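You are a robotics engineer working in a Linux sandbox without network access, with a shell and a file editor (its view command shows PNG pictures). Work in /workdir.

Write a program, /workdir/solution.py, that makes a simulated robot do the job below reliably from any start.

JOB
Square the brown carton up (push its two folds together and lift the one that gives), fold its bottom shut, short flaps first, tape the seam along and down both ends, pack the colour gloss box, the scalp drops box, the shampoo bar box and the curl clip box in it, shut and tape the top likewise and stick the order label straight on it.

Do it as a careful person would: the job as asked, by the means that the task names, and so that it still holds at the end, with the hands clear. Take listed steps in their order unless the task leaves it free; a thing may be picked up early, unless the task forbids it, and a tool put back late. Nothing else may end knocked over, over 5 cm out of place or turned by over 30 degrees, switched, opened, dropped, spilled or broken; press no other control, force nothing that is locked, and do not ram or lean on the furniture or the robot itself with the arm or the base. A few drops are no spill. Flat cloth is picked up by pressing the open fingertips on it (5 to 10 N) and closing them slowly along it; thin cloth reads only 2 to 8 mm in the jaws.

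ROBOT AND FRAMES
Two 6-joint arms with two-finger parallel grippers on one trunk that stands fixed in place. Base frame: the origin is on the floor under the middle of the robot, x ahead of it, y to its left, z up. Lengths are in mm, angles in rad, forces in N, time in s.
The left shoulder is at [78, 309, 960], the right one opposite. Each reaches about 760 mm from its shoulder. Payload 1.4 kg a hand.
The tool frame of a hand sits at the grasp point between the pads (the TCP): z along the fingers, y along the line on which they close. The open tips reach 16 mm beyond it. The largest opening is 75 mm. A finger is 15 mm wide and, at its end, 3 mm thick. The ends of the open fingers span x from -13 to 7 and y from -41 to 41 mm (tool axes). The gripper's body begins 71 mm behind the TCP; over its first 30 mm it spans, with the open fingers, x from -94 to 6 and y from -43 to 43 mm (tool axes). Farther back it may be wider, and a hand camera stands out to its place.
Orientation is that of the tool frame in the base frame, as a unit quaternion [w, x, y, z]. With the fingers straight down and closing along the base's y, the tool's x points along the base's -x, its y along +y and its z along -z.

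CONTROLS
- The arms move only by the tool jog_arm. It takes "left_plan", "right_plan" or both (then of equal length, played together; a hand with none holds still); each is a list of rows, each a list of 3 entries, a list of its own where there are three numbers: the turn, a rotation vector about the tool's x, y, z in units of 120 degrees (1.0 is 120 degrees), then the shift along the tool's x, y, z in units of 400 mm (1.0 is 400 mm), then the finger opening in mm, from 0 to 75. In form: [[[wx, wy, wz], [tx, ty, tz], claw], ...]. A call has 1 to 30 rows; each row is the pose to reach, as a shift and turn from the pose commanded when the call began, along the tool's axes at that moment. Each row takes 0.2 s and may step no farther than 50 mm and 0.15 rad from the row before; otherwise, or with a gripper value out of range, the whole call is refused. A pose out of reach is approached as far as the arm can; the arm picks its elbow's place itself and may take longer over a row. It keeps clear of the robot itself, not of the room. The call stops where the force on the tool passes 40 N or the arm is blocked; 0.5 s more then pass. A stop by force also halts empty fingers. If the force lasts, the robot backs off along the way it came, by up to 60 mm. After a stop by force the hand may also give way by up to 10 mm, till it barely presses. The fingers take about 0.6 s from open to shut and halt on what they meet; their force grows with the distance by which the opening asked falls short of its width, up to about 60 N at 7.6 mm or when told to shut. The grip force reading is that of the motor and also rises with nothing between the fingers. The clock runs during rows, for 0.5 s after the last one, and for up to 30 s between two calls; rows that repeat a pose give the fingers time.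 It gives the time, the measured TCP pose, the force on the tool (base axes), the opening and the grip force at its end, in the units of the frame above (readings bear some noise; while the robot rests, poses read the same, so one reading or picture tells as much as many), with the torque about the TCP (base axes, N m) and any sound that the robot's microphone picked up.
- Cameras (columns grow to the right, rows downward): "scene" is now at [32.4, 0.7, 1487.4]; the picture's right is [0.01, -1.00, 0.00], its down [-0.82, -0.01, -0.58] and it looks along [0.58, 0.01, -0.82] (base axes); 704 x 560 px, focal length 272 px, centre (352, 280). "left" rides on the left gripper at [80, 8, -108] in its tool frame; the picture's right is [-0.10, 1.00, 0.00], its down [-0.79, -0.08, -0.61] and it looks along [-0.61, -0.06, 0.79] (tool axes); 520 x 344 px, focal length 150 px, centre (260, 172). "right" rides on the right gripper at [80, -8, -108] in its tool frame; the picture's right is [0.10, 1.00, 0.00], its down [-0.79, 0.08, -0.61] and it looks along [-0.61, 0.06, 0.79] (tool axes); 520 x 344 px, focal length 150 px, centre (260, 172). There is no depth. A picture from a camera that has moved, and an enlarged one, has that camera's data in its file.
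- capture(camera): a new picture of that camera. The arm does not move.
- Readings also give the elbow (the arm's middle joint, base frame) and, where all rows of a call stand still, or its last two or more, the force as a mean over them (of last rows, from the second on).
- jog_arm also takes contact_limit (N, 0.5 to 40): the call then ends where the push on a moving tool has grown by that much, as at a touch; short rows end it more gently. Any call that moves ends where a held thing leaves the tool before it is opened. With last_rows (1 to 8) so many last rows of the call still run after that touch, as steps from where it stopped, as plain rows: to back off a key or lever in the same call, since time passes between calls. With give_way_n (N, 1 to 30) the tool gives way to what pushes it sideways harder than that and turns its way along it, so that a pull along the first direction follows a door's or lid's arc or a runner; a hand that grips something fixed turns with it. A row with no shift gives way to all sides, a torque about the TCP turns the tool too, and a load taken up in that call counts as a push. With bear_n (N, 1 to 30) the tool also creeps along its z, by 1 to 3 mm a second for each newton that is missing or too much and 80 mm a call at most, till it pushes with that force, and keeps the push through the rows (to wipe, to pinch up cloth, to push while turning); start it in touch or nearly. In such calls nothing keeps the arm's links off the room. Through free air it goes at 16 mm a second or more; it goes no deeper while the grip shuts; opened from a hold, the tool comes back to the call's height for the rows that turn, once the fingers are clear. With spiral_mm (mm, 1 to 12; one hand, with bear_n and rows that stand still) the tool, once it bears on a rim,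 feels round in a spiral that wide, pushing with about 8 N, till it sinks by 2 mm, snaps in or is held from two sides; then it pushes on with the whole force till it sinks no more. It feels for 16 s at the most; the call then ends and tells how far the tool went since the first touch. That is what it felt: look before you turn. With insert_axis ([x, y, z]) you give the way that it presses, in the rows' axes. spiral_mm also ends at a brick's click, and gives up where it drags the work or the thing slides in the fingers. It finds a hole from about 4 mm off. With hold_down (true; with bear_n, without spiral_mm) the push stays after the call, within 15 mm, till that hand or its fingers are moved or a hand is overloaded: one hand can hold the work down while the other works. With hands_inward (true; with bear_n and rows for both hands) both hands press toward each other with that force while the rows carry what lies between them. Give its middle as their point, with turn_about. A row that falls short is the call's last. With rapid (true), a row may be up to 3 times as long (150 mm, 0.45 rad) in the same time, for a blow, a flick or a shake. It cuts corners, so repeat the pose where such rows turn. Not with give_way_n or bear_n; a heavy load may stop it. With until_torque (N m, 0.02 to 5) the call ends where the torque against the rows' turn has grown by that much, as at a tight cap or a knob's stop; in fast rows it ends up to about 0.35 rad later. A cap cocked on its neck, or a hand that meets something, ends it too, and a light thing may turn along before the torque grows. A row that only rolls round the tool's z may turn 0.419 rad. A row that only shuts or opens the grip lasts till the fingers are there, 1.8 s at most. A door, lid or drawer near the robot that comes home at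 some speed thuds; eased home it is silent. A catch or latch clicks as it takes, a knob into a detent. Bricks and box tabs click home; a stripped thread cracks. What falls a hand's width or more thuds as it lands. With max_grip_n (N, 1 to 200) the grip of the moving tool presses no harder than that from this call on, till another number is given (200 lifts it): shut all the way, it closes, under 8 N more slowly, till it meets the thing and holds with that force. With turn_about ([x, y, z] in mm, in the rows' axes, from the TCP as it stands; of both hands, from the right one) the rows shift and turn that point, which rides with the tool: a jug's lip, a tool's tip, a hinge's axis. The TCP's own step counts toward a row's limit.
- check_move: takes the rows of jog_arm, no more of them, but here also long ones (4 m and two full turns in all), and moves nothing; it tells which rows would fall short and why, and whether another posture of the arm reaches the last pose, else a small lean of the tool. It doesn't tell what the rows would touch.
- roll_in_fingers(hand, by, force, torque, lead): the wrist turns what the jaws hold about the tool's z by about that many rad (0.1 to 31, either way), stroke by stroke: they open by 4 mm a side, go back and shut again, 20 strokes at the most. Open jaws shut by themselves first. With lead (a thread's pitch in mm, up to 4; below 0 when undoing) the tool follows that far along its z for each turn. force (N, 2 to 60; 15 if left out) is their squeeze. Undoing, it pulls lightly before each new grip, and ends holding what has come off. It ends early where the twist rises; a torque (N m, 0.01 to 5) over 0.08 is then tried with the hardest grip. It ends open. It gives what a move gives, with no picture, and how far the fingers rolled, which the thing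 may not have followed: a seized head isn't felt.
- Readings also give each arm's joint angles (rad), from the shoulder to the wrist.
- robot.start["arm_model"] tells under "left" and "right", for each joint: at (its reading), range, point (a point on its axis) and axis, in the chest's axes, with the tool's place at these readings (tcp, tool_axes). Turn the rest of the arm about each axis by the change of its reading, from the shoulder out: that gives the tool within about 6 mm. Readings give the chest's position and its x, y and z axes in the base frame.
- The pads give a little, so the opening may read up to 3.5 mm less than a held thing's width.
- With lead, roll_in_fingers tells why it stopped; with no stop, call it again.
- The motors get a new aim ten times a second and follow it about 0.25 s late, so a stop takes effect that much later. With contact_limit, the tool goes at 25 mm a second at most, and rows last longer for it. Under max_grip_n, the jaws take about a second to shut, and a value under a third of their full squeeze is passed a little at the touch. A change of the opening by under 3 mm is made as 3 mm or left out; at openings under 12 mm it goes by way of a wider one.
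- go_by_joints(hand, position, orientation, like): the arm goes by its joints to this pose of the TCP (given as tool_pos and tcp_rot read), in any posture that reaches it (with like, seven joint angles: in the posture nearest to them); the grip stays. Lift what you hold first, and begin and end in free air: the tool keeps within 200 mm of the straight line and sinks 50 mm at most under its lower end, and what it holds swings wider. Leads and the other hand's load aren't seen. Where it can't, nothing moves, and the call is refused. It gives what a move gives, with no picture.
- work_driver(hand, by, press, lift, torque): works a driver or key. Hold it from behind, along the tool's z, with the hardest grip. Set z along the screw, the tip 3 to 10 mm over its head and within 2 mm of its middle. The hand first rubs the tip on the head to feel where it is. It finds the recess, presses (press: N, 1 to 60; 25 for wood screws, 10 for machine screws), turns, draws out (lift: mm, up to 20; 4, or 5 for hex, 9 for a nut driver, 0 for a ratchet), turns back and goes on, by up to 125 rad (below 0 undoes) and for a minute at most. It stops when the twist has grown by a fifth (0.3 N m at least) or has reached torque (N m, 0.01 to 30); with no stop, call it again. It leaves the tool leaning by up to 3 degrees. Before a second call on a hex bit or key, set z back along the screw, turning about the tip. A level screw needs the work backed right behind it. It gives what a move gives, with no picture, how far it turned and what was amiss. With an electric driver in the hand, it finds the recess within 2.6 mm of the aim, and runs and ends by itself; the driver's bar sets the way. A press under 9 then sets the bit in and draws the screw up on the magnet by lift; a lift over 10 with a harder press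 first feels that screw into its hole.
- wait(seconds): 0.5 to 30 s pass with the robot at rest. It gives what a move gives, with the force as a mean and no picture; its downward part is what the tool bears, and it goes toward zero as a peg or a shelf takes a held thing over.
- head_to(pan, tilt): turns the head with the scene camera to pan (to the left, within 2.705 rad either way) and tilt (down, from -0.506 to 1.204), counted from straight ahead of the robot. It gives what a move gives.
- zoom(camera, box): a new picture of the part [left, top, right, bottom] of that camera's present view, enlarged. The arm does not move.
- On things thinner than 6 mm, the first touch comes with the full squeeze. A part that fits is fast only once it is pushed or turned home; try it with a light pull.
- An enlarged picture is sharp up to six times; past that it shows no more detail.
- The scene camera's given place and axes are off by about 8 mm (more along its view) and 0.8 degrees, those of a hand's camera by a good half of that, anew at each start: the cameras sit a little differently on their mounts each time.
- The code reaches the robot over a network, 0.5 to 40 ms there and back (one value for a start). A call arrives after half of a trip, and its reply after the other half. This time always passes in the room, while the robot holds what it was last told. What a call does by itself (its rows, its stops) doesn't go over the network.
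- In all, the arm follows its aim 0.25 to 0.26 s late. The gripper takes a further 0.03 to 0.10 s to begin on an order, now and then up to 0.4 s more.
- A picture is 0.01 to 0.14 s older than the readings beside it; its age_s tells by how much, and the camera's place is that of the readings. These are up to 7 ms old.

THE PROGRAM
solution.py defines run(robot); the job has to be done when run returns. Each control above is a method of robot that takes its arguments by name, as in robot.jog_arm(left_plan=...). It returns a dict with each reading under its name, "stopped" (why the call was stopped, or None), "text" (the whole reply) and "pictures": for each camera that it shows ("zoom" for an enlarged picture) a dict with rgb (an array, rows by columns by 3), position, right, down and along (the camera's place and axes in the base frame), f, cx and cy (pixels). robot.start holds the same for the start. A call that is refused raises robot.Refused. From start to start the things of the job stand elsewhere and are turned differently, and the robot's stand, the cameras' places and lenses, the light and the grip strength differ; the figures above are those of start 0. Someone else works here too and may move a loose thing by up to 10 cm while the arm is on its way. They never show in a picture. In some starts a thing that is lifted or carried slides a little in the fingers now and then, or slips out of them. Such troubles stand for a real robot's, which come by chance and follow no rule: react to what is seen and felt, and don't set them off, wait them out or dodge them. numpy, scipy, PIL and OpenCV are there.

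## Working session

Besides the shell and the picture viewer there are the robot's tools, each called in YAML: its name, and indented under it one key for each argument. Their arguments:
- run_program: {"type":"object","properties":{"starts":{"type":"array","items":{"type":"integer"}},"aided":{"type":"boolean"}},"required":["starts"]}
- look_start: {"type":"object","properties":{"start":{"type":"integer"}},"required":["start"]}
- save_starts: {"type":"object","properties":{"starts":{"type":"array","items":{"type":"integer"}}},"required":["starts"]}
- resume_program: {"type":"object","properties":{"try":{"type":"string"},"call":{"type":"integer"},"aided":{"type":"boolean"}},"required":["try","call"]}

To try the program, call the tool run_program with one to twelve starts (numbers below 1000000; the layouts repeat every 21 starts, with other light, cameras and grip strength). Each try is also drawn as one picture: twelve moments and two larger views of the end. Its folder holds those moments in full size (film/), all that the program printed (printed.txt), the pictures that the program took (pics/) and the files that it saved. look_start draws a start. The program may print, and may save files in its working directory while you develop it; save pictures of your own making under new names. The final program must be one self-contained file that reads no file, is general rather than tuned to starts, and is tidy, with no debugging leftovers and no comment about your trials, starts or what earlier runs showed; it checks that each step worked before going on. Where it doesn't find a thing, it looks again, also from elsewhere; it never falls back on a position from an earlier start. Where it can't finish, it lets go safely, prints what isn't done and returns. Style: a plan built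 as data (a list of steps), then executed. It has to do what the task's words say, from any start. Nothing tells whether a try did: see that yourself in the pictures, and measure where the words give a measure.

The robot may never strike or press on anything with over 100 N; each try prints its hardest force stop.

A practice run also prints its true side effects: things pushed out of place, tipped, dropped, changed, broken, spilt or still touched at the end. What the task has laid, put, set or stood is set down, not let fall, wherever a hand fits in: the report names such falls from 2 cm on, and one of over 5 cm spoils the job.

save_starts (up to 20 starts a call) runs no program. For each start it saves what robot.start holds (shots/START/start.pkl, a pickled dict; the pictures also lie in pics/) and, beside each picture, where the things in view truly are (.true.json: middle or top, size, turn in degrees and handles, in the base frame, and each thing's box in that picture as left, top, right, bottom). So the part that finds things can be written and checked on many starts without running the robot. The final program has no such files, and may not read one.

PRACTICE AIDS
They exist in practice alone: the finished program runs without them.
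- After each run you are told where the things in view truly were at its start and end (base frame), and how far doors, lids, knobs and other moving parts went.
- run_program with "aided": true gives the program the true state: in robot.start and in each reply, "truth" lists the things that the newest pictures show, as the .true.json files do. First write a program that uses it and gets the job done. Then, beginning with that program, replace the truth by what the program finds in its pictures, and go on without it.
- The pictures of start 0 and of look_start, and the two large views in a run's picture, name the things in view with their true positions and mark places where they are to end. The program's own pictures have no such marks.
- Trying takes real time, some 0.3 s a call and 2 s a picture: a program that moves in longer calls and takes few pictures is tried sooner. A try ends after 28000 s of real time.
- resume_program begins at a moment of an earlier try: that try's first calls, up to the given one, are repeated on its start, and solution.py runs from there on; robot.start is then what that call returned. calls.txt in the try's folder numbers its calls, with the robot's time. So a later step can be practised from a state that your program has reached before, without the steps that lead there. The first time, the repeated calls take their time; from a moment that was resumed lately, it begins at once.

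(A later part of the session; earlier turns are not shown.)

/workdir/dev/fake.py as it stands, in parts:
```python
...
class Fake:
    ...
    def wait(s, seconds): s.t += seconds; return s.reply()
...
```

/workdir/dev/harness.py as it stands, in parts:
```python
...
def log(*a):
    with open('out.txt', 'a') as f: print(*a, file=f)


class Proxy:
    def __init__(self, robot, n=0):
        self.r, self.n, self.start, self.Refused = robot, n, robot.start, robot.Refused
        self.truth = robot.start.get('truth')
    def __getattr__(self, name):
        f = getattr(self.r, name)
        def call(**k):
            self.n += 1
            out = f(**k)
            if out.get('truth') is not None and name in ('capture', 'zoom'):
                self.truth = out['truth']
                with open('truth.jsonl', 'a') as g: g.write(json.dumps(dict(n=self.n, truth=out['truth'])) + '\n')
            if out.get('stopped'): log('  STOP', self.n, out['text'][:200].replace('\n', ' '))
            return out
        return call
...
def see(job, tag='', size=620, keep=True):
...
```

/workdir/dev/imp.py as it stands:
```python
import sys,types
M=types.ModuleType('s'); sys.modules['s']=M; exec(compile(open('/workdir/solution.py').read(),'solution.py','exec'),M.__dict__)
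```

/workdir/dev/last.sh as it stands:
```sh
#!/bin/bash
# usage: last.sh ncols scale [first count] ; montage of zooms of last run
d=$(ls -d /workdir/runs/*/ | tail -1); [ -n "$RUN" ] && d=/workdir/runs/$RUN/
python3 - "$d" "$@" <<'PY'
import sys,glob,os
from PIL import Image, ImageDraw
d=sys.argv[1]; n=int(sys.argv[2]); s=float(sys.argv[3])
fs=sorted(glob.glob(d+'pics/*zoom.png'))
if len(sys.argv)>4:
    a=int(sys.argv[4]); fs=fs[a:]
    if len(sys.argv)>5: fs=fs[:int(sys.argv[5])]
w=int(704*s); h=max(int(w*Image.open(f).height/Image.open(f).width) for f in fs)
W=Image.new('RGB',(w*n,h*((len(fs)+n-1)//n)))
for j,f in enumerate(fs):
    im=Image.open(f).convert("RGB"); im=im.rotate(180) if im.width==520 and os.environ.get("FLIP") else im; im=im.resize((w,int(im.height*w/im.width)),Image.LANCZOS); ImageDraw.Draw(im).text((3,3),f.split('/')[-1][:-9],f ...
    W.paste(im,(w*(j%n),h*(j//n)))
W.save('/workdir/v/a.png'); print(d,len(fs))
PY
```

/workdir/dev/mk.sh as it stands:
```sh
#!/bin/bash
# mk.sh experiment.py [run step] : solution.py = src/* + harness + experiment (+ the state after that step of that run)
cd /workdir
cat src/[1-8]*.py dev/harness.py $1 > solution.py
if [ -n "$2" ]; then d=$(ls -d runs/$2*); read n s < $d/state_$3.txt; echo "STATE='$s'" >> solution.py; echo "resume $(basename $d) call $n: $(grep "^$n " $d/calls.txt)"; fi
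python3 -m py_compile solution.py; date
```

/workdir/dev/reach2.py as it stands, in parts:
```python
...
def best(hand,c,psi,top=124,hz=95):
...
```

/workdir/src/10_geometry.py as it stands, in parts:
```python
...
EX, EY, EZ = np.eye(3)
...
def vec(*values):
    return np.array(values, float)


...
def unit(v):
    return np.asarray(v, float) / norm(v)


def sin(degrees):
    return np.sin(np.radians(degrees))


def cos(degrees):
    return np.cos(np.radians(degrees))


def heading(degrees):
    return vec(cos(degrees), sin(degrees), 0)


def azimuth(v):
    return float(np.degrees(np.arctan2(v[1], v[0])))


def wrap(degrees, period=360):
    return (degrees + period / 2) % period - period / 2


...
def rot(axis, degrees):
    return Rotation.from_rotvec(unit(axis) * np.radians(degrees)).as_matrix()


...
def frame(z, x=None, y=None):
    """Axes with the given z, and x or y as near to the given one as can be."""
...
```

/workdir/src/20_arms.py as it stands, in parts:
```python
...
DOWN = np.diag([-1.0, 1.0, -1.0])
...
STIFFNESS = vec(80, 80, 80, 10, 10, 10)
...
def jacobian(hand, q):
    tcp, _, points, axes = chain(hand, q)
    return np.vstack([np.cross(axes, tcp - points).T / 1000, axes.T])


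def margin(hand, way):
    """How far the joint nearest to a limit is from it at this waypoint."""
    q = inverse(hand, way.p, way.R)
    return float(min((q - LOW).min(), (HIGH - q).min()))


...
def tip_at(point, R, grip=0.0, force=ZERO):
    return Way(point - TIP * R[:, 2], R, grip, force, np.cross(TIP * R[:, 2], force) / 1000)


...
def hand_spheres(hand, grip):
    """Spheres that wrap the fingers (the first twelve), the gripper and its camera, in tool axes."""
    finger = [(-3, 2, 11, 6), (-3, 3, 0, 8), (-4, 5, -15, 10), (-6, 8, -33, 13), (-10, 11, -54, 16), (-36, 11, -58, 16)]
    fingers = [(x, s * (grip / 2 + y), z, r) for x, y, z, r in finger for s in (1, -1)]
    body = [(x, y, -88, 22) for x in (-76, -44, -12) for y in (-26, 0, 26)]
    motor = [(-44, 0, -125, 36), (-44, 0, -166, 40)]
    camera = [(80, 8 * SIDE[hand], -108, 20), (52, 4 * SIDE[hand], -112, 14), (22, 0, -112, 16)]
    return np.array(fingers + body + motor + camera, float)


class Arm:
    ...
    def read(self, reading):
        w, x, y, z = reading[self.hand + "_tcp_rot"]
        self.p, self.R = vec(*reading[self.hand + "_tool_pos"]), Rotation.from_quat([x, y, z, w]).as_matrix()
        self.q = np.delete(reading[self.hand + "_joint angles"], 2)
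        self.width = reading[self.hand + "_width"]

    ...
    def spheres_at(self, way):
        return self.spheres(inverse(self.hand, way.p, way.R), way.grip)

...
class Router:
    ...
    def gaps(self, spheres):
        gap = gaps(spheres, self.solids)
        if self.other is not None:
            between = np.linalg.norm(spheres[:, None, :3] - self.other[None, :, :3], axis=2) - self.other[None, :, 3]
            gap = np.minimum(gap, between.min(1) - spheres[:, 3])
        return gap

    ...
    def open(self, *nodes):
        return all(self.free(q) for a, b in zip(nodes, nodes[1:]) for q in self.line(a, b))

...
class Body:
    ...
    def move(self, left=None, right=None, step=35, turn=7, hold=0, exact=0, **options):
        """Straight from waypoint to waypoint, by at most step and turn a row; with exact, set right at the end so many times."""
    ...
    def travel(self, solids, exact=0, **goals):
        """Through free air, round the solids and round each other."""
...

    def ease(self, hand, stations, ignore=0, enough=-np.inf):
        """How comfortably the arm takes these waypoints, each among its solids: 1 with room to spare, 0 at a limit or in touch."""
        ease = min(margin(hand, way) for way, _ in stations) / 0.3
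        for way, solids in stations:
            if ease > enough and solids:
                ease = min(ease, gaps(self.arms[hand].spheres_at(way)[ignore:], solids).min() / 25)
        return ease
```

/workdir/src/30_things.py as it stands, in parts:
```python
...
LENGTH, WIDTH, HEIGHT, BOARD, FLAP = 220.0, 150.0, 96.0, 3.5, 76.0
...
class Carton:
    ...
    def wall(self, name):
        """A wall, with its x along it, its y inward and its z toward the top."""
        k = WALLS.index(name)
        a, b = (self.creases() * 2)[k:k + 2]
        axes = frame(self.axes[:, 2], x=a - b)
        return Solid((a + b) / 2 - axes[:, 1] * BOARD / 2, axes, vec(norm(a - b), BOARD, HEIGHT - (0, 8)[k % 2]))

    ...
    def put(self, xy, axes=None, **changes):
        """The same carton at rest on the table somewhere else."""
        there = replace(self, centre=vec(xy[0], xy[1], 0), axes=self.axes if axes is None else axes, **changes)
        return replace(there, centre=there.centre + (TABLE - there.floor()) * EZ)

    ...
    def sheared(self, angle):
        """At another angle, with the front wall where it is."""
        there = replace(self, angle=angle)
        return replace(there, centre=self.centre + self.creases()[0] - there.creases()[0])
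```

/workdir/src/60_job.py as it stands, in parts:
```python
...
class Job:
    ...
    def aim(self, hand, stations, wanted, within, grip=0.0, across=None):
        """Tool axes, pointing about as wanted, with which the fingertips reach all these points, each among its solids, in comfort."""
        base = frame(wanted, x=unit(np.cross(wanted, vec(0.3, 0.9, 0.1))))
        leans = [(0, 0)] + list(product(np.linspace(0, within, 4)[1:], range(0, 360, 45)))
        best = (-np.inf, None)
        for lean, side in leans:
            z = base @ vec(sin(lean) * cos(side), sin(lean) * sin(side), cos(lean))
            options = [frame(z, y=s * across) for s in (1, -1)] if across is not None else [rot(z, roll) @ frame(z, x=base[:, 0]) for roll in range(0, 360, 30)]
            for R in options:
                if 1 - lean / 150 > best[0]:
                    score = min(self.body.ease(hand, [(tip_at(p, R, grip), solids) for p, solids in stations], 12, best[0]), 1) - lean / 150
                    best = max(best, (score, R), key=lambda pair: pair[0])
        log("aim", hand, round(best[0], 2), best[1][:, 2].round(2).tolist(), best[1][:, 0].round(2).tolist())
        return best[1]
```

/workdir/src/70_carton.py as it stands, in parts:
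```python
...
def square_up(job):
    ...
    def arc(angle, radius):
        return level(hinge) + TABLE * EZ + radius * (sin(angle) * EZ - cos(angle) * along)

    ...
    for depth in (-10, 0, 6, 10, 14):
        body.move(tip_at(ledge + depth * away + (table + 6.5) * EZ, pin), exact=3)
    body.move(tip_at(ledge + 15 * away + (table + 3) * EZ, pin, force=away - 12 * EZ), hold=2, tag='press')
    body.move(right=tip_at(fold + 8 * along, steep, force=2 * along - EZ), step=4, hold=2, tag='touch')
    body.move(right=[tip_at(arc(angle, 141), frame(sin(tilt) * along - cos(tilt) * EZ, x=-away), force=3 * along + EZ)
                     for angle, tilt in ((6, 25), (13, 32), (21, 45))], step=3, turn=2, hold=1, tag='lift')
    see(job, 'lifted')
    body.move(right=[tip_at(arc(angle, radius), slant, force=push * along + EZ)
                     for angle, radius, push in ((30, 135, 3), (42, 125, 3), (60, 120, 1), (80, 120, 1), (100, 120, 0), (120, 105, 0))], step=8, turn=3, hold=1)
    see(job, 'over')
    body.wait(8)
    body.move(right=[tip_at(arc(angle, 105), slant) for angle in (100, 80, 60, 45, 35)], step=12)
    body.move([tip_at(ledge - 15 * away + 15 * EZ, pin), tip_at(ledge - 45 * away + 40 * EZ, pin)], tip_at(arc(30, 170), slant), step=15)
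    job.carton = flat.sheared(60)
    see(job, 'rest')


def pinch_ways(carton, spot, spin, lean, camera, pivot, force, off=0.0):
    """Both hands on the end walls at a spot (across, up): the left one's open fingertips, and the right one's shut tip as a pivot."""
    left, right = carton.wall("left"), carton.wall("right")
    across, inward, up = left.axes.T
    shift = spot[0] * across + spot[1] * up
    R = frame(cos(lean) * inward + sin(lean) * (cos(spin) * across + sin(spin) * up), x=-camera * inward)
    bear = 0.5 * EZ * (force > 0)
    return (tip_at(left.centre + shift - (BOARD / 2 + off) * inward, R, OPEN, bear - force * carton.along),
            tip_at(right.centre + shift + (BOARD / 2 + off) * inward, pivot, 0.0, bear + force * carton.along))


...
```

```bash
cd /workdir; cat runs/024_start12/out.txt; dev/last.sh 3 0.6
```

```text
{'brown carton': ([440.0, -145.0, 742.0], [220.0, 96.0, 4.0], -90.0), 'colour gloss box': ([359.0, 245.0, 758.0], [36.0, 125.0, 36.0], 14.0), 'scalp drops box': ([491.0, 96.0, 758.0], [36.0, 100.0, 36.0], 84.0), 'shampoo bar box': ([310.0, 81.0, 755.0], [50.0, 70.0, 30.0], -53.0), 'curl clip box': ([533.0, 201.0, 752.0], [45.0, 65.0, 25.0], -28.0), 'order label': ([590.0, 80.0, 815.0], [76.0, 114.0, 0.0], -90.0), 'label feeder': ([616.0, 80.0, 777.0], [120.0, 118.0, 75.0], -90.0), 'red tape gun': ([464.0, -536.0, 769.0], [307.0, 125.0, 58.0], 10.0)}
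== survey done #3 t=5.8 cpu=0.1
  table #7 t=16.0 l tip=[ 303.2 -127.3  733.6] e=[-2.7  7.4 -6.2] re=[1.4 0.6 0.2] w=0.0
  table #7 t=16.0 r tip=[ 439.5 -422.8  744. ] e=[-0.5  2.   3.9] re=[0.5 0.1 0. ] w=0.0
  press #19 t=30.8 l tip=[ 329.4 -131.   734. ] e=[-1.5  3.8 -2.5] re=[ 1.1  0.3 -0.1] w=0.0
  touch #20 t=33.1 r tip=[ 440.9 -406.7  742.1] e=[ 0.6 -9.6  2.2] re=[-0.6 -0.8 -0.5] w=0.0
  lift #21 t=37.5 r tip=[ 449.1 -393.7  789.8] e=[ 8.6 -6.7 -0.4] re=[-1.7 -2.7  0.1] w=0.0
  SEE lifted #23 c=[ 444.5 -210.2  771.5] psi=91.8 up=[-1.3  0. ] ang=20.0 bb=0 bt=0 fb=0 lb=0 lt=0 rb=-0 err=0.4
  SEE over #26 c=[ 442.3 -101.2  809.4] psi=92.5 up=[ 0.1 -0. ] ang=118.6 bb=0 bt=0 fb=-0 ft=0 lb=-0 rb=0 rt=-0 err=1.1
  SEE rest #30 c=[ 445.  -163.5  813.9] psi=92.6 up=[-0. -0.] ang=69.2 bb=0 fb=-0 lb=-0 rb=0 rt=-0 err=0.5
== square done #30 t=60.3 cpu=0.5
aim right 0.87 [0.18, 0.81, -0.56] [0.05, 0.56, 0.83]
grasp (np.float64(135.0348851853556), 26, 1) 1.14
  SEE ready #34 c=[ 445.  -163.5  813.8] psi=92.6 up=[0.1 0. ] ang=69.2 bb=0 bt=0 lb=-0 lt=0 rb=0 rt=-0 err=0.7
  squeeze #36 t=73.3 l tip=[420.8 -30.6 834.3] e=[-5.5 -6.3  3.3] re=[-0.6 -0.3 -1.9] w=74.4
  squeeze #36 t=73.3 r tip=[ 436.4 -246.4  831.8] e=[-0.3  4.2  0.9] re=[1.2 0.8 0.3] w=0.0
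  SEE squeezed #37 c=[ 457.4 -129.3  834.5] psi=104.0 up=[-2.7 10.7] ang=57.5 bb=0 fb=0 lb=1 lt=0 rb=0 rt=-0 err=0.5
  SEE half #39 c=[431.5 -92.1 810.7] psi=111.8 up=[ 0.1 -0. ] ang=63.2 bb=0 bt=0 fb=1 ft=0 lb=1 lt=2 rb=0 err=0.9
  turned #40 t=80.2 l tip=[417.4 -96.8 912.3] e=[ 4.6 -7.5 10.9] re=[-1.  -3.2  0.1] w=74.4
  turned #40 t=80.2 r tip=[ 482.4 -287.7  906. ] e=[-6.9 14.5  4.6] re=[2.  2.2 1.7] w=0.0
  SEE turned #41 c=[431.5 -92.1 810.7] psi=111.8 up=[ 0.1 -0. ] ang=63.2 bb=0 bt=0 fb=1 ft=0 lb=1 lt=2 rb=0 err=1.5
  down #42 t=82.5 l tip=[ 422.3 -100.8  895.2] e=[  9.5 -11.4  23.2] re=[-3.  -5.1 -0.2] w=74.4
  down #42 t=82.5 r tip=[ 485.6 -289.6  878. ] e=[-3.9 12.6  6.7] re=[1.5 1.2 1.6] w=0.0
  SEE down #43 c=[432.8 -95.5 809. ] psi=111.8 up=[-0.   0.1] ang=60.1 bb=0 bt=0 fb=1 ft=0 lb=1 lt=2 rb=0 err=1.5
  SEE free #46 c=[419.4 -67.2 803.6] psi=110.4 up=[-0.1 -0.2] ang=53.0 bb=0 bt=0 fb=1 ft=0 lb=1 lt=2 rb=0 err=1.5
== turn1 done #46 t=85.5 cpu=0.8
/workdir/runs/024_start12/ 9
```

View /workdir/v/a.png

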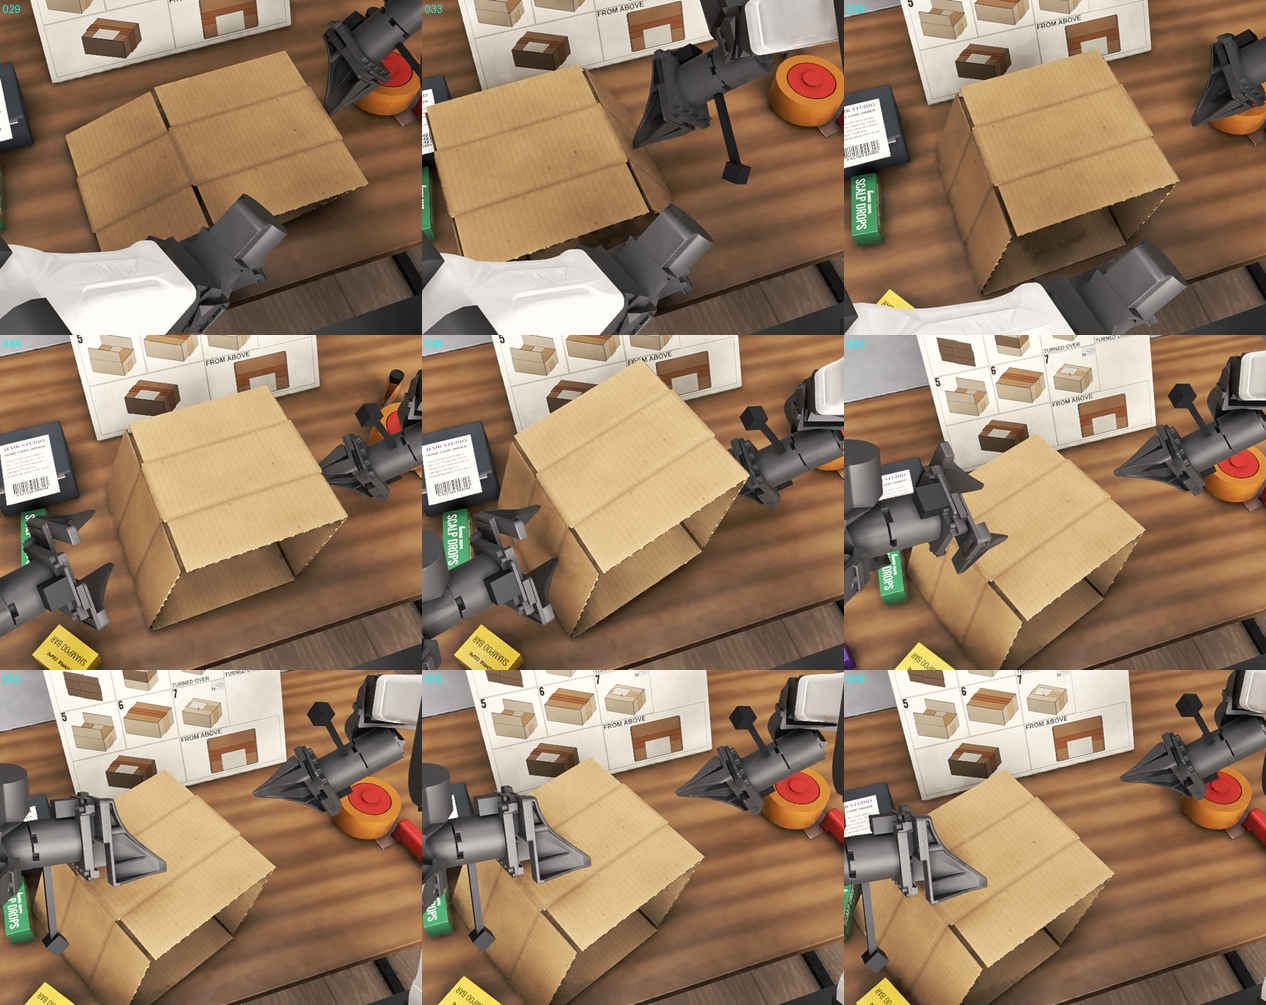

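```bash
cd /workdir
python3 - <<'E'
p='/workdir/src/20_arms.py'; s=open(p).read()
s=s.replace('''    """Spheres that wrap the fingers (the first twelve), the gripper and its camera, in tool axes."""
    finger = [(-3, 2, 11, 6), (-3, 3, 0, 8), (-4, 5, -15, 10), (-6, 8, -33, 13), (-10, 11, -54, 16), (-36, 11, -58, 16)]
''','''    """Spheres that wrap the fingers (from the tips on), the gripper and its camera, in tool axes."""
    finger = [(-3, 2, 11, 6), (-3, 3, 0, 8), (-5, 5, -15, 10), (-6, 7, -34, 12), (-24, 7, -38, 11), (-8, 11, -56, 15), (-34, 11, -58, 15), (-60, 9, -63, 12)]
''')
i=s.index('    def ease(')
s=s[:i]+'''    def ease(self, hand, stations, enough=-np.inf):
        """How comfortably the arm takes these waypoints, each among its solids: 1 with room to spare, 0 at a limit or in touch.

        The fingertips may touch, and the rest of the fingers needs less room than the hand.
        """
        ease = min(margin(hand, way) for way, _ in stations) / 0.3
        for way, solids in stations:
            if ease > enough and solids:
                gap = gaps(self.arms[hand].spheres_at(way), solids)
                ease = min(ease, gap[6:16].min() / 12, gap[16:].min() / 25)
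        return ease


'''
open(p,'w').write(s)
p='/workdir/src/60_job.py'; s=open(p).read()
s=s.replace("for p, solids in stations], 12, best[0])","for p, solids in stations], best[0])")
open(p,'w').write(s)
p='/workdir/dev/harness.py'; s=open(p).read()
s=s.replace('''            if out.get('truth') is not None and name in ('capture', 'zoom'):
                self.truth = out['truth']
                with open('truth.jsonl', 'a') as g: g.write(json.dumps(dict(n=self.n, truth=out['truth'])) + '\\n')
''','''            if 'left_tool_pos' in out: self.read = {k: list(map(float, np.atleast_1d(v))) for k, v in out.items() if k.startswith(('left_', 'right_'))}
            if name in ('capture', 'zoom'):
                self.truth = out.get('truth')
                with open('truth.jsonl', 'a') as g: g.write(json.dumps(dict(n=self.n, call=name, args=k, read=self.read, truth=self.truth)) + '\\n')
''')
s=s.replace("        self.truth = robot.start.get('truth')\n","        self.truth = robot.start.get('truth'); self.read = {k: list(map(float, np.atleast_1d(v))) for k, v in robot.start.items() if k.startswith(('left_', 'right_'))}\n")
open(p,'w').write(s)

p='/workdir/src/70_carton.py'; s=open(p).read()
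i=s.index('def pinch_ways')
s=s[:i]+'''SPREAD = 60.0


def pinch(carton, spot, grasp, force=0.0, off=0.0):
    """The left hand's spread fingertips on the left wall, at a spot (across, up) from its middle."""
    wall, (spin, lean, camera) = carton.wall("left"), grasp
    across, inward, up = wall.axes.T
    R = frame(cos(lean) * inward + sin(lean) * (cos(spin) * across + sin(spin) * up), x=-camera * inward)
    return tip_at(wall.at(spot[0], -BOARD / 2 - off, spot[1]), R, SPREAD, force * (0.1 * EZ - carton.along))


def pivot(carton, spot, R, force=0.0, off=0.0):
    """The right hand's shut tip opposite, on the right wall."""
    return tip_at(carton.wall("right").at(-spot[0], -BOARD / 2 - off, spot[1]), R, 0.0, force * (0.1 * EZ + carton.along))


def tumble(job, xy, yaw, angles=(90,)):
    """Lift the carton between the hands, turn its near side up, bring its walls through these angles and set it down at this place."""
    body, start = job.body, job.carton
    twist = wrap(yaw - azimuth(start.along))

    def at(turned, share, lift, angle):
        there = start.put(start.centre[:2] + share * (vec(*xy) - start.centre[:2]), rot(EZ, share * twist) @ rot(start.along, turned) @ start.axes, angle=angle)
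        return replace(there, centre=there.centre + lift * EZ)

    turning = [at(90 * f, share, 22, start.angle + share * (90 - start.angle)) for f, share in ((0, 0), (0.2, 0.1), (0.4, 0.35), (0.6, 0.65), (0.8, 0.9), (1, 1))]
    bending, end = [at(90, 1, 22, angle) for angle in angles], at(90, 1, 0, 90)
    among = [(c, job.solids("carton") + c.solids()) for c in (start, turning[2], turning[4], bending[0], end)]
    near, down = (start.axes[:, 1:].T @ v for v in (np.cross(EZ, start.along), -EZ))
    spot = vec(10 * (near - down)[0], 0)
    R = job.aim("right", [(pivot(c, spot, DOWN).tip, solids) for c, solids in among], heading(azimuth(start.along) + twist / 2) - 0.45 * EZ, 30)

    def ease(grasp):
        return min(body.ease("left", [(pinch(c, spot, grasp), solids) for c, solids in among]), 1) - grasp[1] / 200

    spins = [np.degrees(np.arctan2(*(sin(b) * down - cos(b) * near)[::-1])) for b in (25, 35, 45, 55, 65)]
    grasp = max(product(spins, (1, 10, 18, 26, 34), (1, -1)), key=ease)
    log('grasp', grasp, round(ease(grasp), 2))

    def carry(cartons, force, off=0.0, **options):
        body.move([pinch(c, spot, grasp, force, off) for c in cartons], [pivot(c, spot, R, force, off) for c in cartons], **options)

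    job.travel(left=pinch(start, spot, grasp, 0, 25), right=pivot(start, spot, R, 0, 25))
    carry([start], 0, 12, exact=2)
    see(job, 'ready', keep=False)
    carry([start], 0, 0, step=4)
    carry([start], 4, hold=2, tag='squeeze')
    see(job, 'squeezed', keep=False)
    carry(turning[:1], 4, step=8, hold=1, tag='lifted')
    job.carton = turning[0]; see(job, 'lifted', keep=False)
    carry(turning[1:3], 4, step=14, turn=4)
    job.carton = turning[2]; see(job, 'half', keep=False)
    carry(turning[3:], 4, step=14, turn=4, hold=1, tag='turned')
    job.carton = turning[-1]; see(job, 'turned', keep=False)
    for c in bending:
        carry([c], 4, turn=4, hold=20 if c.angle > 95 else 1)
        see(job, 'bent', keep=False)
    carry([replace(end, centre=end.centre - 5 * EZ)], 4, step=5, hold=2, tag='down')
    job.carton = end; see(job, 'down', keep=False)
    carry([end], 0, 8, step=4, hold=2)
    carry([end], 0, 35, step=12)
    see(job, 'free')


'''
open(p,'w').write(s)
E
cat > dev/x1.py <<'E'
STEPS=[('survey',true_survey),('square',square_up),('turn1',tumble,(440,-200),105,(110,90))]
E
dev/mk.sh dev/x1.py 024 square;  python3 dev/fake.py | tail -12
```

```text
resume 024_start12 call 30: 30 60.3 s zoom
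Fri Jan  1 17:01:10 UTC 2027
aim right 0.8 [0.37, 0.86, -0.35] [-0.9, 0.43, 0.1]
grasp (np.float64(115.03488518535558), 10, 1) 0.95
  squeeze #35 t=10.9 l tip=[440.1 -53.9 824.5] e=[-0.  0.  0.] re=[0. 0. 0.] w=60.0
  squeeze #35 t=10.9 r tip=[ 450.2 -280.2  821.9] e=[-0.  0.  0.] re=[ 0. -0.  0.] w=0.0
  lifted #36 t=12.2 l tip=[440.1 -53.9 846.4] e=[-0.  0.  0.] re=[0. 0. 0.] w=60.0
  lifted #36 t=12.2 r tip=[ 450.2 -280.2  843.8] e=[0. 0. 0.] re=[ 0. -0. -0.] w=0.0
  turned #38 t=18.6 l tip=[420.3 -87.8 886.2] e=[ 0. -0.  0.] re=[ 0.  0. -0.] w=60.0
  turned #38 t=18.6 r tip=[ 479.  -307.   886.1] e=[0. 0. 0.] re=[ 0. -0. -0.] w=0.0
  down #41 t=27.9 l tip=[420.3 -87.8 859.2] e=[0. 0. 0.] re=[0. 0. 0.] w=60.0
  down #41 t=27.9 r tip=[ 479.  -307.   859.1] e=[0. 0. 0.] re=[ 0. -0. -0.] w=0.0
== turn1 done #43 t=30.5 cpu=0.4
```

resume_program:
  try: "024_start12"
  call: 30
  aided: true

```text
start 12: the program ran to its end; ended at 95 s after 24 calls; force stops 0; side effects: po carton back is still touched; picture: runs/025_start12/film.png
truly, at the start (base frame, mm): brown carton middle [440.0, -145.0, 742.0], turned -90.0 degrees; colour gloss box middle [359.0, 245.0, 758.0], turned 14.0 degrees; brown carton inside top [398.0, -145.0, 818.0], turned -90.0 degrees; scalp drops box middle [491.0, 96.0, 758.0], turned 84.0 degrees; shampoo bar box middle [310.0, 81.0, 755.0], turned -53.0 degrees; curl clip box middle [533.0, 201.0, 752.0], turned -28.0 degrees; order label middle [590.0, 80.0, 815.0], turned -90.0 degrees; brown carton left bottom flap middle [358.0, -110.0, 748.0], turned to 0.0 degrees (shut 90.0, open 0.0); brown carton front bottom flap middle [354.0, -145.0, 742.0], turned to 0.0 degrees (shut 90.0, open 0.0); brown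 carton left wall middle [440.0, -110.0, 748.0], turned to 2.0 degrees (shut 90.0, open 0.0); brown carton back bottom flap middle [354.0, -295.0, 751.0], turned to 0.0 degrees (shut 90.0, open 0.0); brown carton left top flap middle [522.0, -110.0, 748.0], turned to 0.0 degrees (shut 90.0, open 0.0); brown carton front top flap middle [526.0, -145.0, 742.0], turned to 0.0 degrees (shut 90.0, open 0.0); brown carton back wall middle [440.0, -295.0, 751.0], turned to 178.0 degrees (shut 90.0, open 0.0); brown carton back top flap middle [526.0, -295.0, 751.0], turned to 0.0 degrees (shut 90.0, open 0.0); label feeder middle [616.0, 80.0, 777.0], turned -90.0 degrees
truly, at the end (base frame, mm): brown carton middle [433.0, -49.0, 742.0], turned -84.0 degrees; colour gloss box middle [359.0, 245.0, 758.0], turned 14.0 degrees; scalp drops box middle [491.0, 97.0, 758.0], turned 84.0 degrees; shampoo bar box middle [309.0, 83.0, 755.0], turned -56.0 degrees; curl clip box middle [533.0, 201.0, 752.0], turned -28.0 degrees; order label middle [590.0, 80.0, 815.0], turned -90.0 degrees; brown carton back wall middle [442.0, -128.0, 873.0], turned to 121.9 degrees (shut 90.0, open 0.0); brown carton back bottom flap middle [356.0, -137.0, 873.0], turned to 0.0 degrees (shut 90.0, open 0.0); brown carton left wall middle [426.0, 22.0, 808.0], turned to 58.1 degrees (shut 90.0, open 0.0); brown carton left bottom flap middle [344.0, 13.0, 808.0], turned to 0.2 degrees (shut 90.0, open 0.0); brown carton back top flap middle [528.0, -119.0, 873.0], turned to 0.0 degrees (shut 90.0, open 0.0); brown carton left top flap middle [508.0, 31.0, 808.0], turned to 0.1 degrees (shut 90.0, open 0.0); brown carton front bottom flap middle [348.0, -59.0, 742.0], turned to 0.0 degrees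 (shut 90.0, open 0.0); brown carton right wall middle [449.0, -200.0, 806.0], turned to 58.1 degrees (shut 90.0, open 0.0); brown carton right top flap middle [531.0, -191.0, 806.0], turned to -0.0 degrees (shut 90.0, open 0.0); brown carton right bottom flap middle [367.0, -208.0, 806.0], turned to 0.3 degrees (shut 90.0, open 0.0)
truly, parts that move: brown carton left bottom flap turns from 90 (shut) to 0 (open) degrees: 0 at the start, 0 to 0.2 on the way, 0.2 at the end; brown carton front bottom flap turns from 90 (shut) to 0 (open) degrees: 0 at the start, 0 to 0.2 on the way, 0 at the end; brown carton left wall turns from 90 (shut) to 0 (open) degrees: 2 at the start, 2 to 119.3 on the way, 58.1 at the end; brown carton back bottom flap turns from 90 (shut) to 0 (open) degrees: 0 at the start, 0 to 0 on the way, 0 at the end; brown carton left top flap turns from 90 (shut) to 0 (open) degrees: 0 at the start, 0 to 0.1 on the way, 0.1 at the end; brown carton front top flap turns from 90 (shut) to 0 (open) degrees: 0 at the start, 0 to 0 on the way, 0 at the end; brown carton back wall turns from 90 (shut) to 0 (open) degrees: 178 at the start, 60.7 to 178 on the way, 121.9 at the end; brown carton back top flap turns from 90 (shut) to 0 (open) degrees: 0 at the start, 0 to 0 on the way, 0 at the end
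```

```bash
cd /workdir; cat $(ls -d runs/*/ | tail -1)out.txt; dev/last.sh 3 0.6 -9
```

```text
aim right 0.8 [0.37, 0.86, -0.35] [-0.9, 0.43, 0.1]
grasp (np.float64(115.03488518535558), 10, 1) 0.95
  SEE ready #36 c=[ 445.  -163.5  813.8] psi=92.6 up=[0.1 0. ] ang=69.2 bb=0 bt=0 lb=-0 lt=0 rb=0 rt=-0 err=0.7
  squeeze #38 t=74.3 l tip=[436.5 -60.  828.7] e=[-3.3 -6.   4. ] re=[-0.7 -0.3 -1.3] w=60.5
  squeeze #38 t=74.3 r tip=[ 449.5 -279.1  821.7] e=[-0.7  1.1 -0.3] re=[0.2 0.2 0. ] w=0.0
  SEE squeezed #39 c=[ 448.4 -164.4  822. ] psi=96.0 up=[-0.4  5.1] ang=60.3 bb=0 fb=-0 lb=-0 lt=0 rb=0 rt=-0 err=0.5
  lifted #40 t=75.8 l tip=[443.1 -63.8 864.3] e=[ 3.  -9.6 17.1] re=[-2.4 -2.7 -1.2] w=60.4
  lifted #40 t=75.8 r tip=[ 446.7 -274.5  842.3] e=[-3.2  5.6 -1.4] re=[0.5 1.  0.7] w=0.0
  SEE lifted #41 c=[ 447.4 -154.9  826.8] psi=96.5 up=[-1.   7.5] ang=59.5 bb=0 bt=0 lb=-0 lt=0 rb=0 rt=-0 err=0.7
  SEE half #43 c=[ 442.  -123.5  813. ] psi=95.2 up=[ 0.2 -0.1] ang=67.2 bb=0 bt=0 lb=-0 lt=0 rb=0 rt=-0 err=0.8
  turned #44 t=82.5 l tip=[417.7 -96.7 898.2] e=[-2.2 -8.8 11.6] re=[-1.2 -2.4 -1.4] w=60.4
  turned #44 t=82.5 r tip=[ 475.1 -292.9  888.8] e=[-3.5 14.   2.7] re=[0.9 1.8 1.4] w=0.0
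  SEE turned #45 c=[ 442.  -123.5  813. ] psi=95.2 up=[ 0.2 -0.1] ang=67.2 bb=0 bt=0 lb=-0 lt=0 rb=0 rt=-0 err=1.5
  SEE bent #47 c=[ 442.  -123.5  813. ] psi=95.2 up=[ 0.2 -0.1] ang=67.2 bb=0 bt=0 lb=-0 lt=0 rb=0 rt=-0 err=1.5
  SEE bent #49 c=[ 442.  -123.5  813. ] psi=95.2 up=[ 0.2 -0.1] ang=67.2 bb=0 bt=0 lb=-0 lt=0 rb=0 rt=-0 err=1.5
  down #50 t=92.3 l tip=[424.1 -98.5 883. ] e=[  3.9 -10.5  22.9] re=[-2.7 -4.5 -0.9] w=60.4
  down #50 t=92.3 r tip=[ 472.6 -293.3  859.1] e=[-6.  13.5 -0. ] re=[0.8 1.7 1.5] w=0.0
  SEE down #51 c=[ 442.  -127.1  811.3] psi=95.2 up=[ 0. -0.] ang=64.1 bb=0 bt=0 lb=-0 lt=0 rb=0 rt=-0 err=1.5
  SEE free #54 c=[437.6 -88.7 807.3] psi=96.0 up=[0.2 0.1] ang=58.1 bb=0 bt=0 fb=0 lb=0 lt=0 rt=-0 err=1.5
== turn1 done #54 t=95.1 cpu=1.1
/workdir/runs/025_start12/ 9
```

View /workdir/v/a.png

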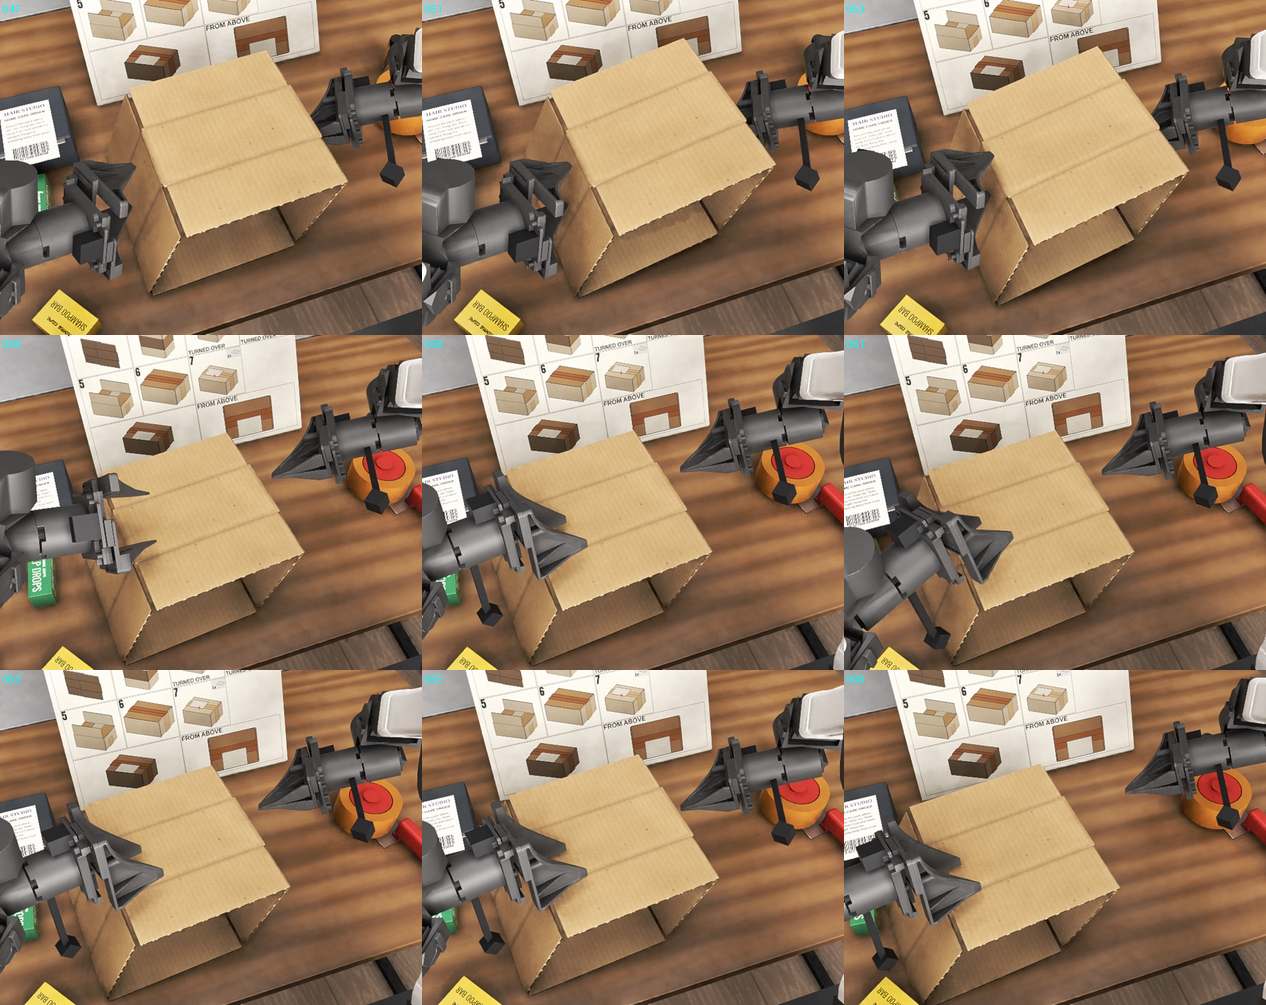

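```bash
cd /workdir; python3 - <<'E'
p='/workdir/src/70_carton.py'; s=open(p).read()
s=s.replace("(100, 120, 0), (120, 105, 0))]","(100, 120, 0), (120, 110, 0), (138, 105, 0))]")
s=s.replace("body.wait(8)","body.wait(6)").replace("for angle in (100, 80, 60, 45, 35)]","for angle in (120, 100, 80, 60, 45)]").replace("tip_at(arc(30, 170), slant), step=15","tip_at(arc(45, 150), slant), step=15")
s=s.replace("flat.sheared(60)","flat.sheared(80)")
s=s.replace("], 4, ","], SQUEEZE, ").replace("SPREAD = 60.0","SPREAD = 60.0\nSQUEEZE = 8.0").replace("force * (0.1 * EZ - carton.along)","force * (0.05 * EZ - carton.along)").replace("force * (0.1 * EZ + carton.along)","force * (0.05 * EZ + carton.along)")
open(p,'w').write(s)
E
grep -n SQUEEZE src/70_carton.py | wc -l
cat > dev/x2.py <<'E'
def wrench(arm):
    return np.linalg.solve(jacobian(arm.hand, arm.q).T, STIFFNESS * (arm.command - arm.q))[:3]
def rub(job):
    body, c = job.body, job.carton
    L, R = c.centre + vec(-20, 110, 0), c.centre + vec(-20, -110, 0); L[2] = R[2] = 750
    RL = job.aim('left', [(L, job.solids())], -EZ, 30); RR = job.aim('right', [(R, job.solids())], -EZ, 30)
    job.travel(left=tip_at(L + 40 * EZ, RL), right=tip_at(R + 40 * EZ, RR))
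    body.move(tip_at(L + 8 * EZ, RL), tip_at(R + 8 * EZ, RR), exact=1)
    body.move(tip_at(L, RL, force=-6 * EZ), tip_at(R, RR, force=-6 * EZ), hold=2, tag='press')
    s = vec(-15, -25, 0); f = -6 * EZ + 2.5 * unit(s)
    body.move(tip_at(L + s, RL, force=f), tip_at(R + s, RR, force=f), step=5, hold=2, tag='drag')
    see(job, 'dragged')
    L, R = L + s, R + s
    body.move(tip_at(L, RL, force=-30 * EZ), tip_at(R, RR, force=-10 * EZ), hold=2, tag='pin')
    for d in (70, -10):
        body.move(right=tip_at(R + d * EY, RR, force=-10 * EZ), step=5, hold=1, tag='rub'); log(wrench(body.right), body.last['right_force'])
        see(job, 'rubbed')
    body.move(tip_at(L, RL), tip_at(R, RR), hold=1)
    body.move(tip_at(L + 50 * EZ, RL), tip_at(R + 50 * EZ, RR))
    for d in (70, -10):
        body.move(right=tip_at(R + d * EY + 50 * EZ, RR), step=5, hold=1, tag='air'); log(wrench(body.right), body.last['right_force'])
    see(job, 'left')
STEPS=[('survey',true_survey),('rub',rub),('square',square_up),('turn1',tumble,(440,-200),105,(90,))]
E
dev/mk.sh dev/x2.py 024 survey;  python3 dev/fake.py | grep -v tip=
```

```text
7
resume 024_start12 call 3: 3 5.8 s capture
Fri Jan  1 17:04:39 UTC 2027
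aim left 0.93 [0.16, -0.05, -0.98] [-0.74, -0.67, -0.09]
aim right 1.0 [0.0, 0.0, -1.0] [0.2, -0.98, 0.0]
[ 13.9   4.5 -12.8] [0, 0, 0]
[ 3.1 -2.3 -4.4] [0, 0, 0]
[14.5  4.6 -0.4] [0, 0, 0]
[ 2.1 -2.2  6. ] [0, 0, 0]
== rub done #15 t=32.2 cpu=0.2
== square done #32 t=76.8 cpu=0.2
aim right 0.8 [0.15, 0.79, -0.6] [0.18, 0.58, 0.8]
grasp (np.float64(115.00000000000003), 10, 1) 0.95
== turn1 done #44 t=101.4 cpu=0.4
```

resume_program:
  try: "024_start12"
  call: 3
  aided: true

```text
start 12: the program ran to its end; ended at 102 s after 47 calls; force stops 0; side effects: none; picture: runs/026_start12/film.png
truly, at the start (base frame, mm): brown carton middle [440.0, -145.0, 742.0], turned -90.0 degrees; colour gloss box middle [359.0, 245.0, 758.0], turned 14.0 degrees; brown carton inside top [398.0, -145.0, 818.0], turned -90.0 degrees; scalp drops box middle [491.0, 96.0, 758.0], turned 84.0 degrees; shampoo bar box middle [310.0, 81.0, 755.0], turned -53.0 degrees; curl clip box middle [533.0, 201.0, 752.0], turned -28.0 degrees; order label middle [590.0, 80.0, 815.0], turned -90.0 degrees; brown carton left bottom flap middle [358.0, -110.0, 748.0], turned to 0.0 degrees (shut 90.0, open 0.0); brown carton front bottom flap middle [354.0, -145.0, 742.0], turned to 0.0 degrees (shut 90.0, open 0.0); brown carton left wall middle [440.0, -110.0, 748.0], turned to 2.0 degrees (shut 90.0, open 0.0); brown carton back bottom flap middle [354.0, -295.0, 751.0], turned to 0.0 degrees (shut 90.0, open 0.0); brown carton left top flap middle [522.0, -110.0, 748.0], turned to 0.0 degrees (shut 90.0, open 0.0); brown carton front top flap middle [526.0, -145.0, 742.0], turned to 0.0 degrees (shut 90.0, open 0.0); brown carton back wall middle [440.0, -295.0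, 751.0], turned to 178.0 degrees (shut 90.0, open 0.0); brown carton back top flap middle [526.0, -295.0, 751.0], turned to 0.0 degrees (shut 90.0, open 0.0); label feeder middle [616.0, 80.0, 777.0], turned -90.0 degrees
truly, at the end (base frame, mm): brown carton middle [433.0, -162.0, 742.0], turned -92.0 degrees; colour gloss box middle [359.0, 245.0, 758.0], turned 14.0 degrees; brown carton inside top [390.0, -160.0, 818.0], turned -92.0 degrees; scalp drops box middle [491.0, 96.0, 758.0], turned 84.0 degrees; shampoo bar box middle [310.0, 81.0, 755.0], turned -53.0 degrees; curl clip box middle [533.0, 201.0, 752.0], turned -28.0 degrees; order label middle [590.0, 80.0, 815.0], turned -90.0 degrees; brown carton left wall middle [434.0, -126.0, 748.0], turned to 2.0 degrees (shut 90.0, open 0.0); brown carton left bottom flap middle [352.0, -123.0, 748.0], turned to 0.0 degrees (shut 90.0, open 0.0); brown carton back wall middle [427.0, -311.0, 751.0], turned to 178.0 degrees (shut 90.0, open 0.0); brown carton front bottom flap middle [346.0, -158.0, 742.0], turned to 0.0 degrees (shut 90.0, open 0.0); brown carton back top flap middle [513.0, -315.0, 751.0], turned to 0.0 degrees (shut 90.0, open 0.0); brown carton left top flap middle [516.0, -130.0, 748.0], turned to 0.0 degrees (shut 90.0, open 0.0); brown carton front top flap middle [519.0, -165.0, 742.0], turned to 0.0 degrees (shut 90.0, open 0.0); brown carton back bottom flap middle [340.0, -308.0, 751.0], turned to 0.0 degrees (shut 90.0, open 0.0); red tape gun middle [464.0, -540.0, 769.0], turned 8.0 degrees
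truly, parts that move: brown carton left bottom flap turns from 90 (shut) to 0 (open) degrees: 0 at the start, 0 to 0 on the way, 0 at the end; brown carton front bottom flap turns from 90 (shut) to 0 (open) degrees: 0 at the start, 0 to 0.1 on the way, 0 at the end; brown carton left wall turns from 90 (shut) to 0 (open) degrees: 2 at the start, 2 to 2 on the way, 2 at the end; brown carton back bottom flap turns from 90 (shut) to 0 (open) degrees: 0 at the start, 0 to 0 on the way, 0 at the end; brown carton left top flap turns from 90 (shut) to 0 (open) degrees: 0 at the start, 0 to 0 on the way, 0 at the end; brown carton front top flap turns from 90 (shut) to 0 (open) degrees: 0 at the start, 0 to 0 on the way, 0 at the end; brown carton back wall turns from 90 (shut) to 0 (open) degrees: 178 at the start, 178 to 178 on the way, 178 at the end; brown carton back top flap turns from 90 (shut) to 0 (open) degrees: 0 at the start, 0 to 0 on the way, 0 at the end
failed in turn1
```

```bash
cd /workdir; cat $(ls -d runs/*/ | tail -1)out.txt; dev/last.sh 3 0.6 -9
```

```text
aim left 0.93 [0.16, -0.05, -0.98] [-0.74, -0.67, -0.09]
aim right 1.0 [0.0, 0.0, -1.0] [0.2, -0.98, 0.0]
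  press #8 t=16.1 l tip=[ 417.6 -104.9  746.5] e=[-2.2  4.8 -3.5] re=[0.9 0.8 0.1] w=0.0
  press #8 t=16.1 r tip=[ 417.7 -328.9  750.9] e=[-2.2  1.   0.9] re=[ 0.5  0.4 -0.3] w=0.0
  drag #9 t=18.2 l tip=[ 401.4 -134.   747.6] e=[-3.5  0.8 -2.4] re=[ 0.9  0.4 -0.3] w=0.0
  drag #9 t=18.2 r tip=[ 405.1 -358.2  752.4] e=[ 0.  -3.   2.4] re=[-0.6 -0.2 -0.4] w=0.0
  SEE dragged #11 c=[ 428.3 -246.   746.5] psi=89.8 up=[-0.   0.1] ang=2.0 bb=0 bt=0 fb=0 ft=0 lb=0 lt=0 err=0.7
  pin #12 t=21.2 l tip=[ 403.1 -124.3  741.1] e=[-1.8 10.1 -8.9] re=[2.1 0.4 0.2] w=0.0
  pin #12 t=21.2 r tip=[ 405.8 -354.6  750.6] e=[0.8 0.4 0.6] re=[-0.1 -0.2 -0.1] w=0.0
  rub #13 t=24.8 r tip=[ 399.2 -306.   750.4] e=[ -5.6 -20.    0.4] re=[-3.6  0.7 -1.5] w=0.0
[ 12.5   9.4 -11. ] [-6.0, -6.8, 9.6]
  SEE rubbed #14 c=[ 428.3 -246.   746.5] psi=89.8 up=[-0.   0.1] ang=2.0 bb=0 bt=0 fb=0 ft=0 lb=0 lt=0 err=0.7
  rub #15 t=28.8 r tip=[ 404.  -324.6  753. ] e=[-1.  37.8  2.8] re=[ 9.3 -0.   1.5] w=0.0
[  5.   -8.9 -10. ] [-3.6, 7.4, 9.5]
  SEE rubbed #16 c=[ 428.8 -246.   746.5] psi=90.0 up=[-0.   0.1] ang=2.0 bb=0 bt=0 fb=0 ft=0 lb=0 lt=0 err=0.8
  air #19 t=36.2 r tip=[ 402.3 -286.2  801.2] e=[-2.7 -1.3  1.2] re=[ 0.4  0.1 -0.1] w=0.0
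[15.1  4.8 -0.8] [-6.9, -3.1, 1.1]
  air #20 t=40.1 r tip=[ 407.1 -365.5  801.4] e=[ 2.  -0.4  1.4] re=[-0.2 -0.4 -0.1] w=0.0
[-2.1 -1.4  5.8] [2.6, 0.7, -3.4]
  SEE left #21 c=[ 429.  -248.8  746.5] psi=89.9 up=[0.  0.1] ang=2.0 bb=0 bt=0 fb=0 ft=0 lb=0 lt=0 err=0.7
== rub done #21 t=40.1 cpu=0.4
  table #26 t=51.3 l tip=[ 292.1 -159.9  734.3] e=[-2.9  3.5 -5.6] re=[1.1 0.4 0.1] w=0.0
  table #26 t=51.3 r tip=[ 429.5 -451.7  755.2] e=[ 0.7  1.9 15.1] re=[ 0.7 -0.3 -0.1] w=0.0
  press #39 t=67.0 l tip=[ 316.6 -159.4  731.9] e=[-3.2  4.1 -5.2] re=[ 1.   0.9 -0.4] w=0.0
  touch #40 t=69.4 r tip=[ 432.9 -426.9  748.3] e=[ 3.8 -1.4  8.2] re=[ 0.8 -1.4 -0.6] w=0.0
  !! reach lift right -0.01
  lift #41 t=73.7 r tip=[ 436.9 -408.2  779.7] e=[  8.    7.2 -10.9] re=[ 0.4 -1.  -0.1] w=0.0
  SEE lifted #42 c=[ 429.8 -236.3  746.5] psi=87.9 up=[0.  0.1] ang=2.0 bb=0 bt=0 fb=0 ft=0 lb=0 lt=0 err=0.7
  SEE over #45 c=[ 429.8 -236.3  746.5] psi=87.9 up=[0.  0.1] ang=2.0 bb=0 bt=0 fb=0 ft=0 lb=0 lt=0 err=0.7
  SEE rest #49 c=[ 429.8 -236.3  746.5] psi=87.9 up=[0.  0.1] ang=2.0 bb=0 bt=0 fb=0 ft=0 lb=0 lt=0 err=0.7
== square done #49 t=95.8 cpu=0.3
aim right -0.73 [0.3, 0.69, -0.66] [0.63, 0.38, 0.68]
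grasp (np.float64(115.0034133945338), 26, 1) -0.82
  !! reach  left -0.09
Traceback (most recent call last):
  File "solution.py", line 826, in run
    step(job, *args)
    ~~~~^^^^^^^^^^^^
  File "solution.py", line 668, in tumble
    job.travel(left=pinch(start, spot, grasp, 0, 25), right=pivot(start, spot, R, 0, 25))
    ~~~~~~~~~~^^^^^^^^^^^^^^^^^^^^^^^^^^^^^^^^^^^^^^^^^^^^^^^^^^^^^^^^^^^^^^^^^^^^^^^^^^^
  File "solution.py", line 571, in travel
    self.body.travel(self.solids(*without), exact, **goals)
    ~~~~~~~~~~~~~~~~^^^^^^^^^^^^^^^^^^^^^^^^^^^^^^^^^^^^^^^
  File "solution.py", line 460, in travel
    return self.follow(paths, goals, exact)
           ~~~~~~~~~~~^^^^^^^^^^^^^^^^^^^^^
  File "solution.py", line 447, in follow
    raise Failed("an arm was held up on its way")
<run_path>.Failed: an arm was held up on its way

/workdir/runs/026_start12/ 7
```

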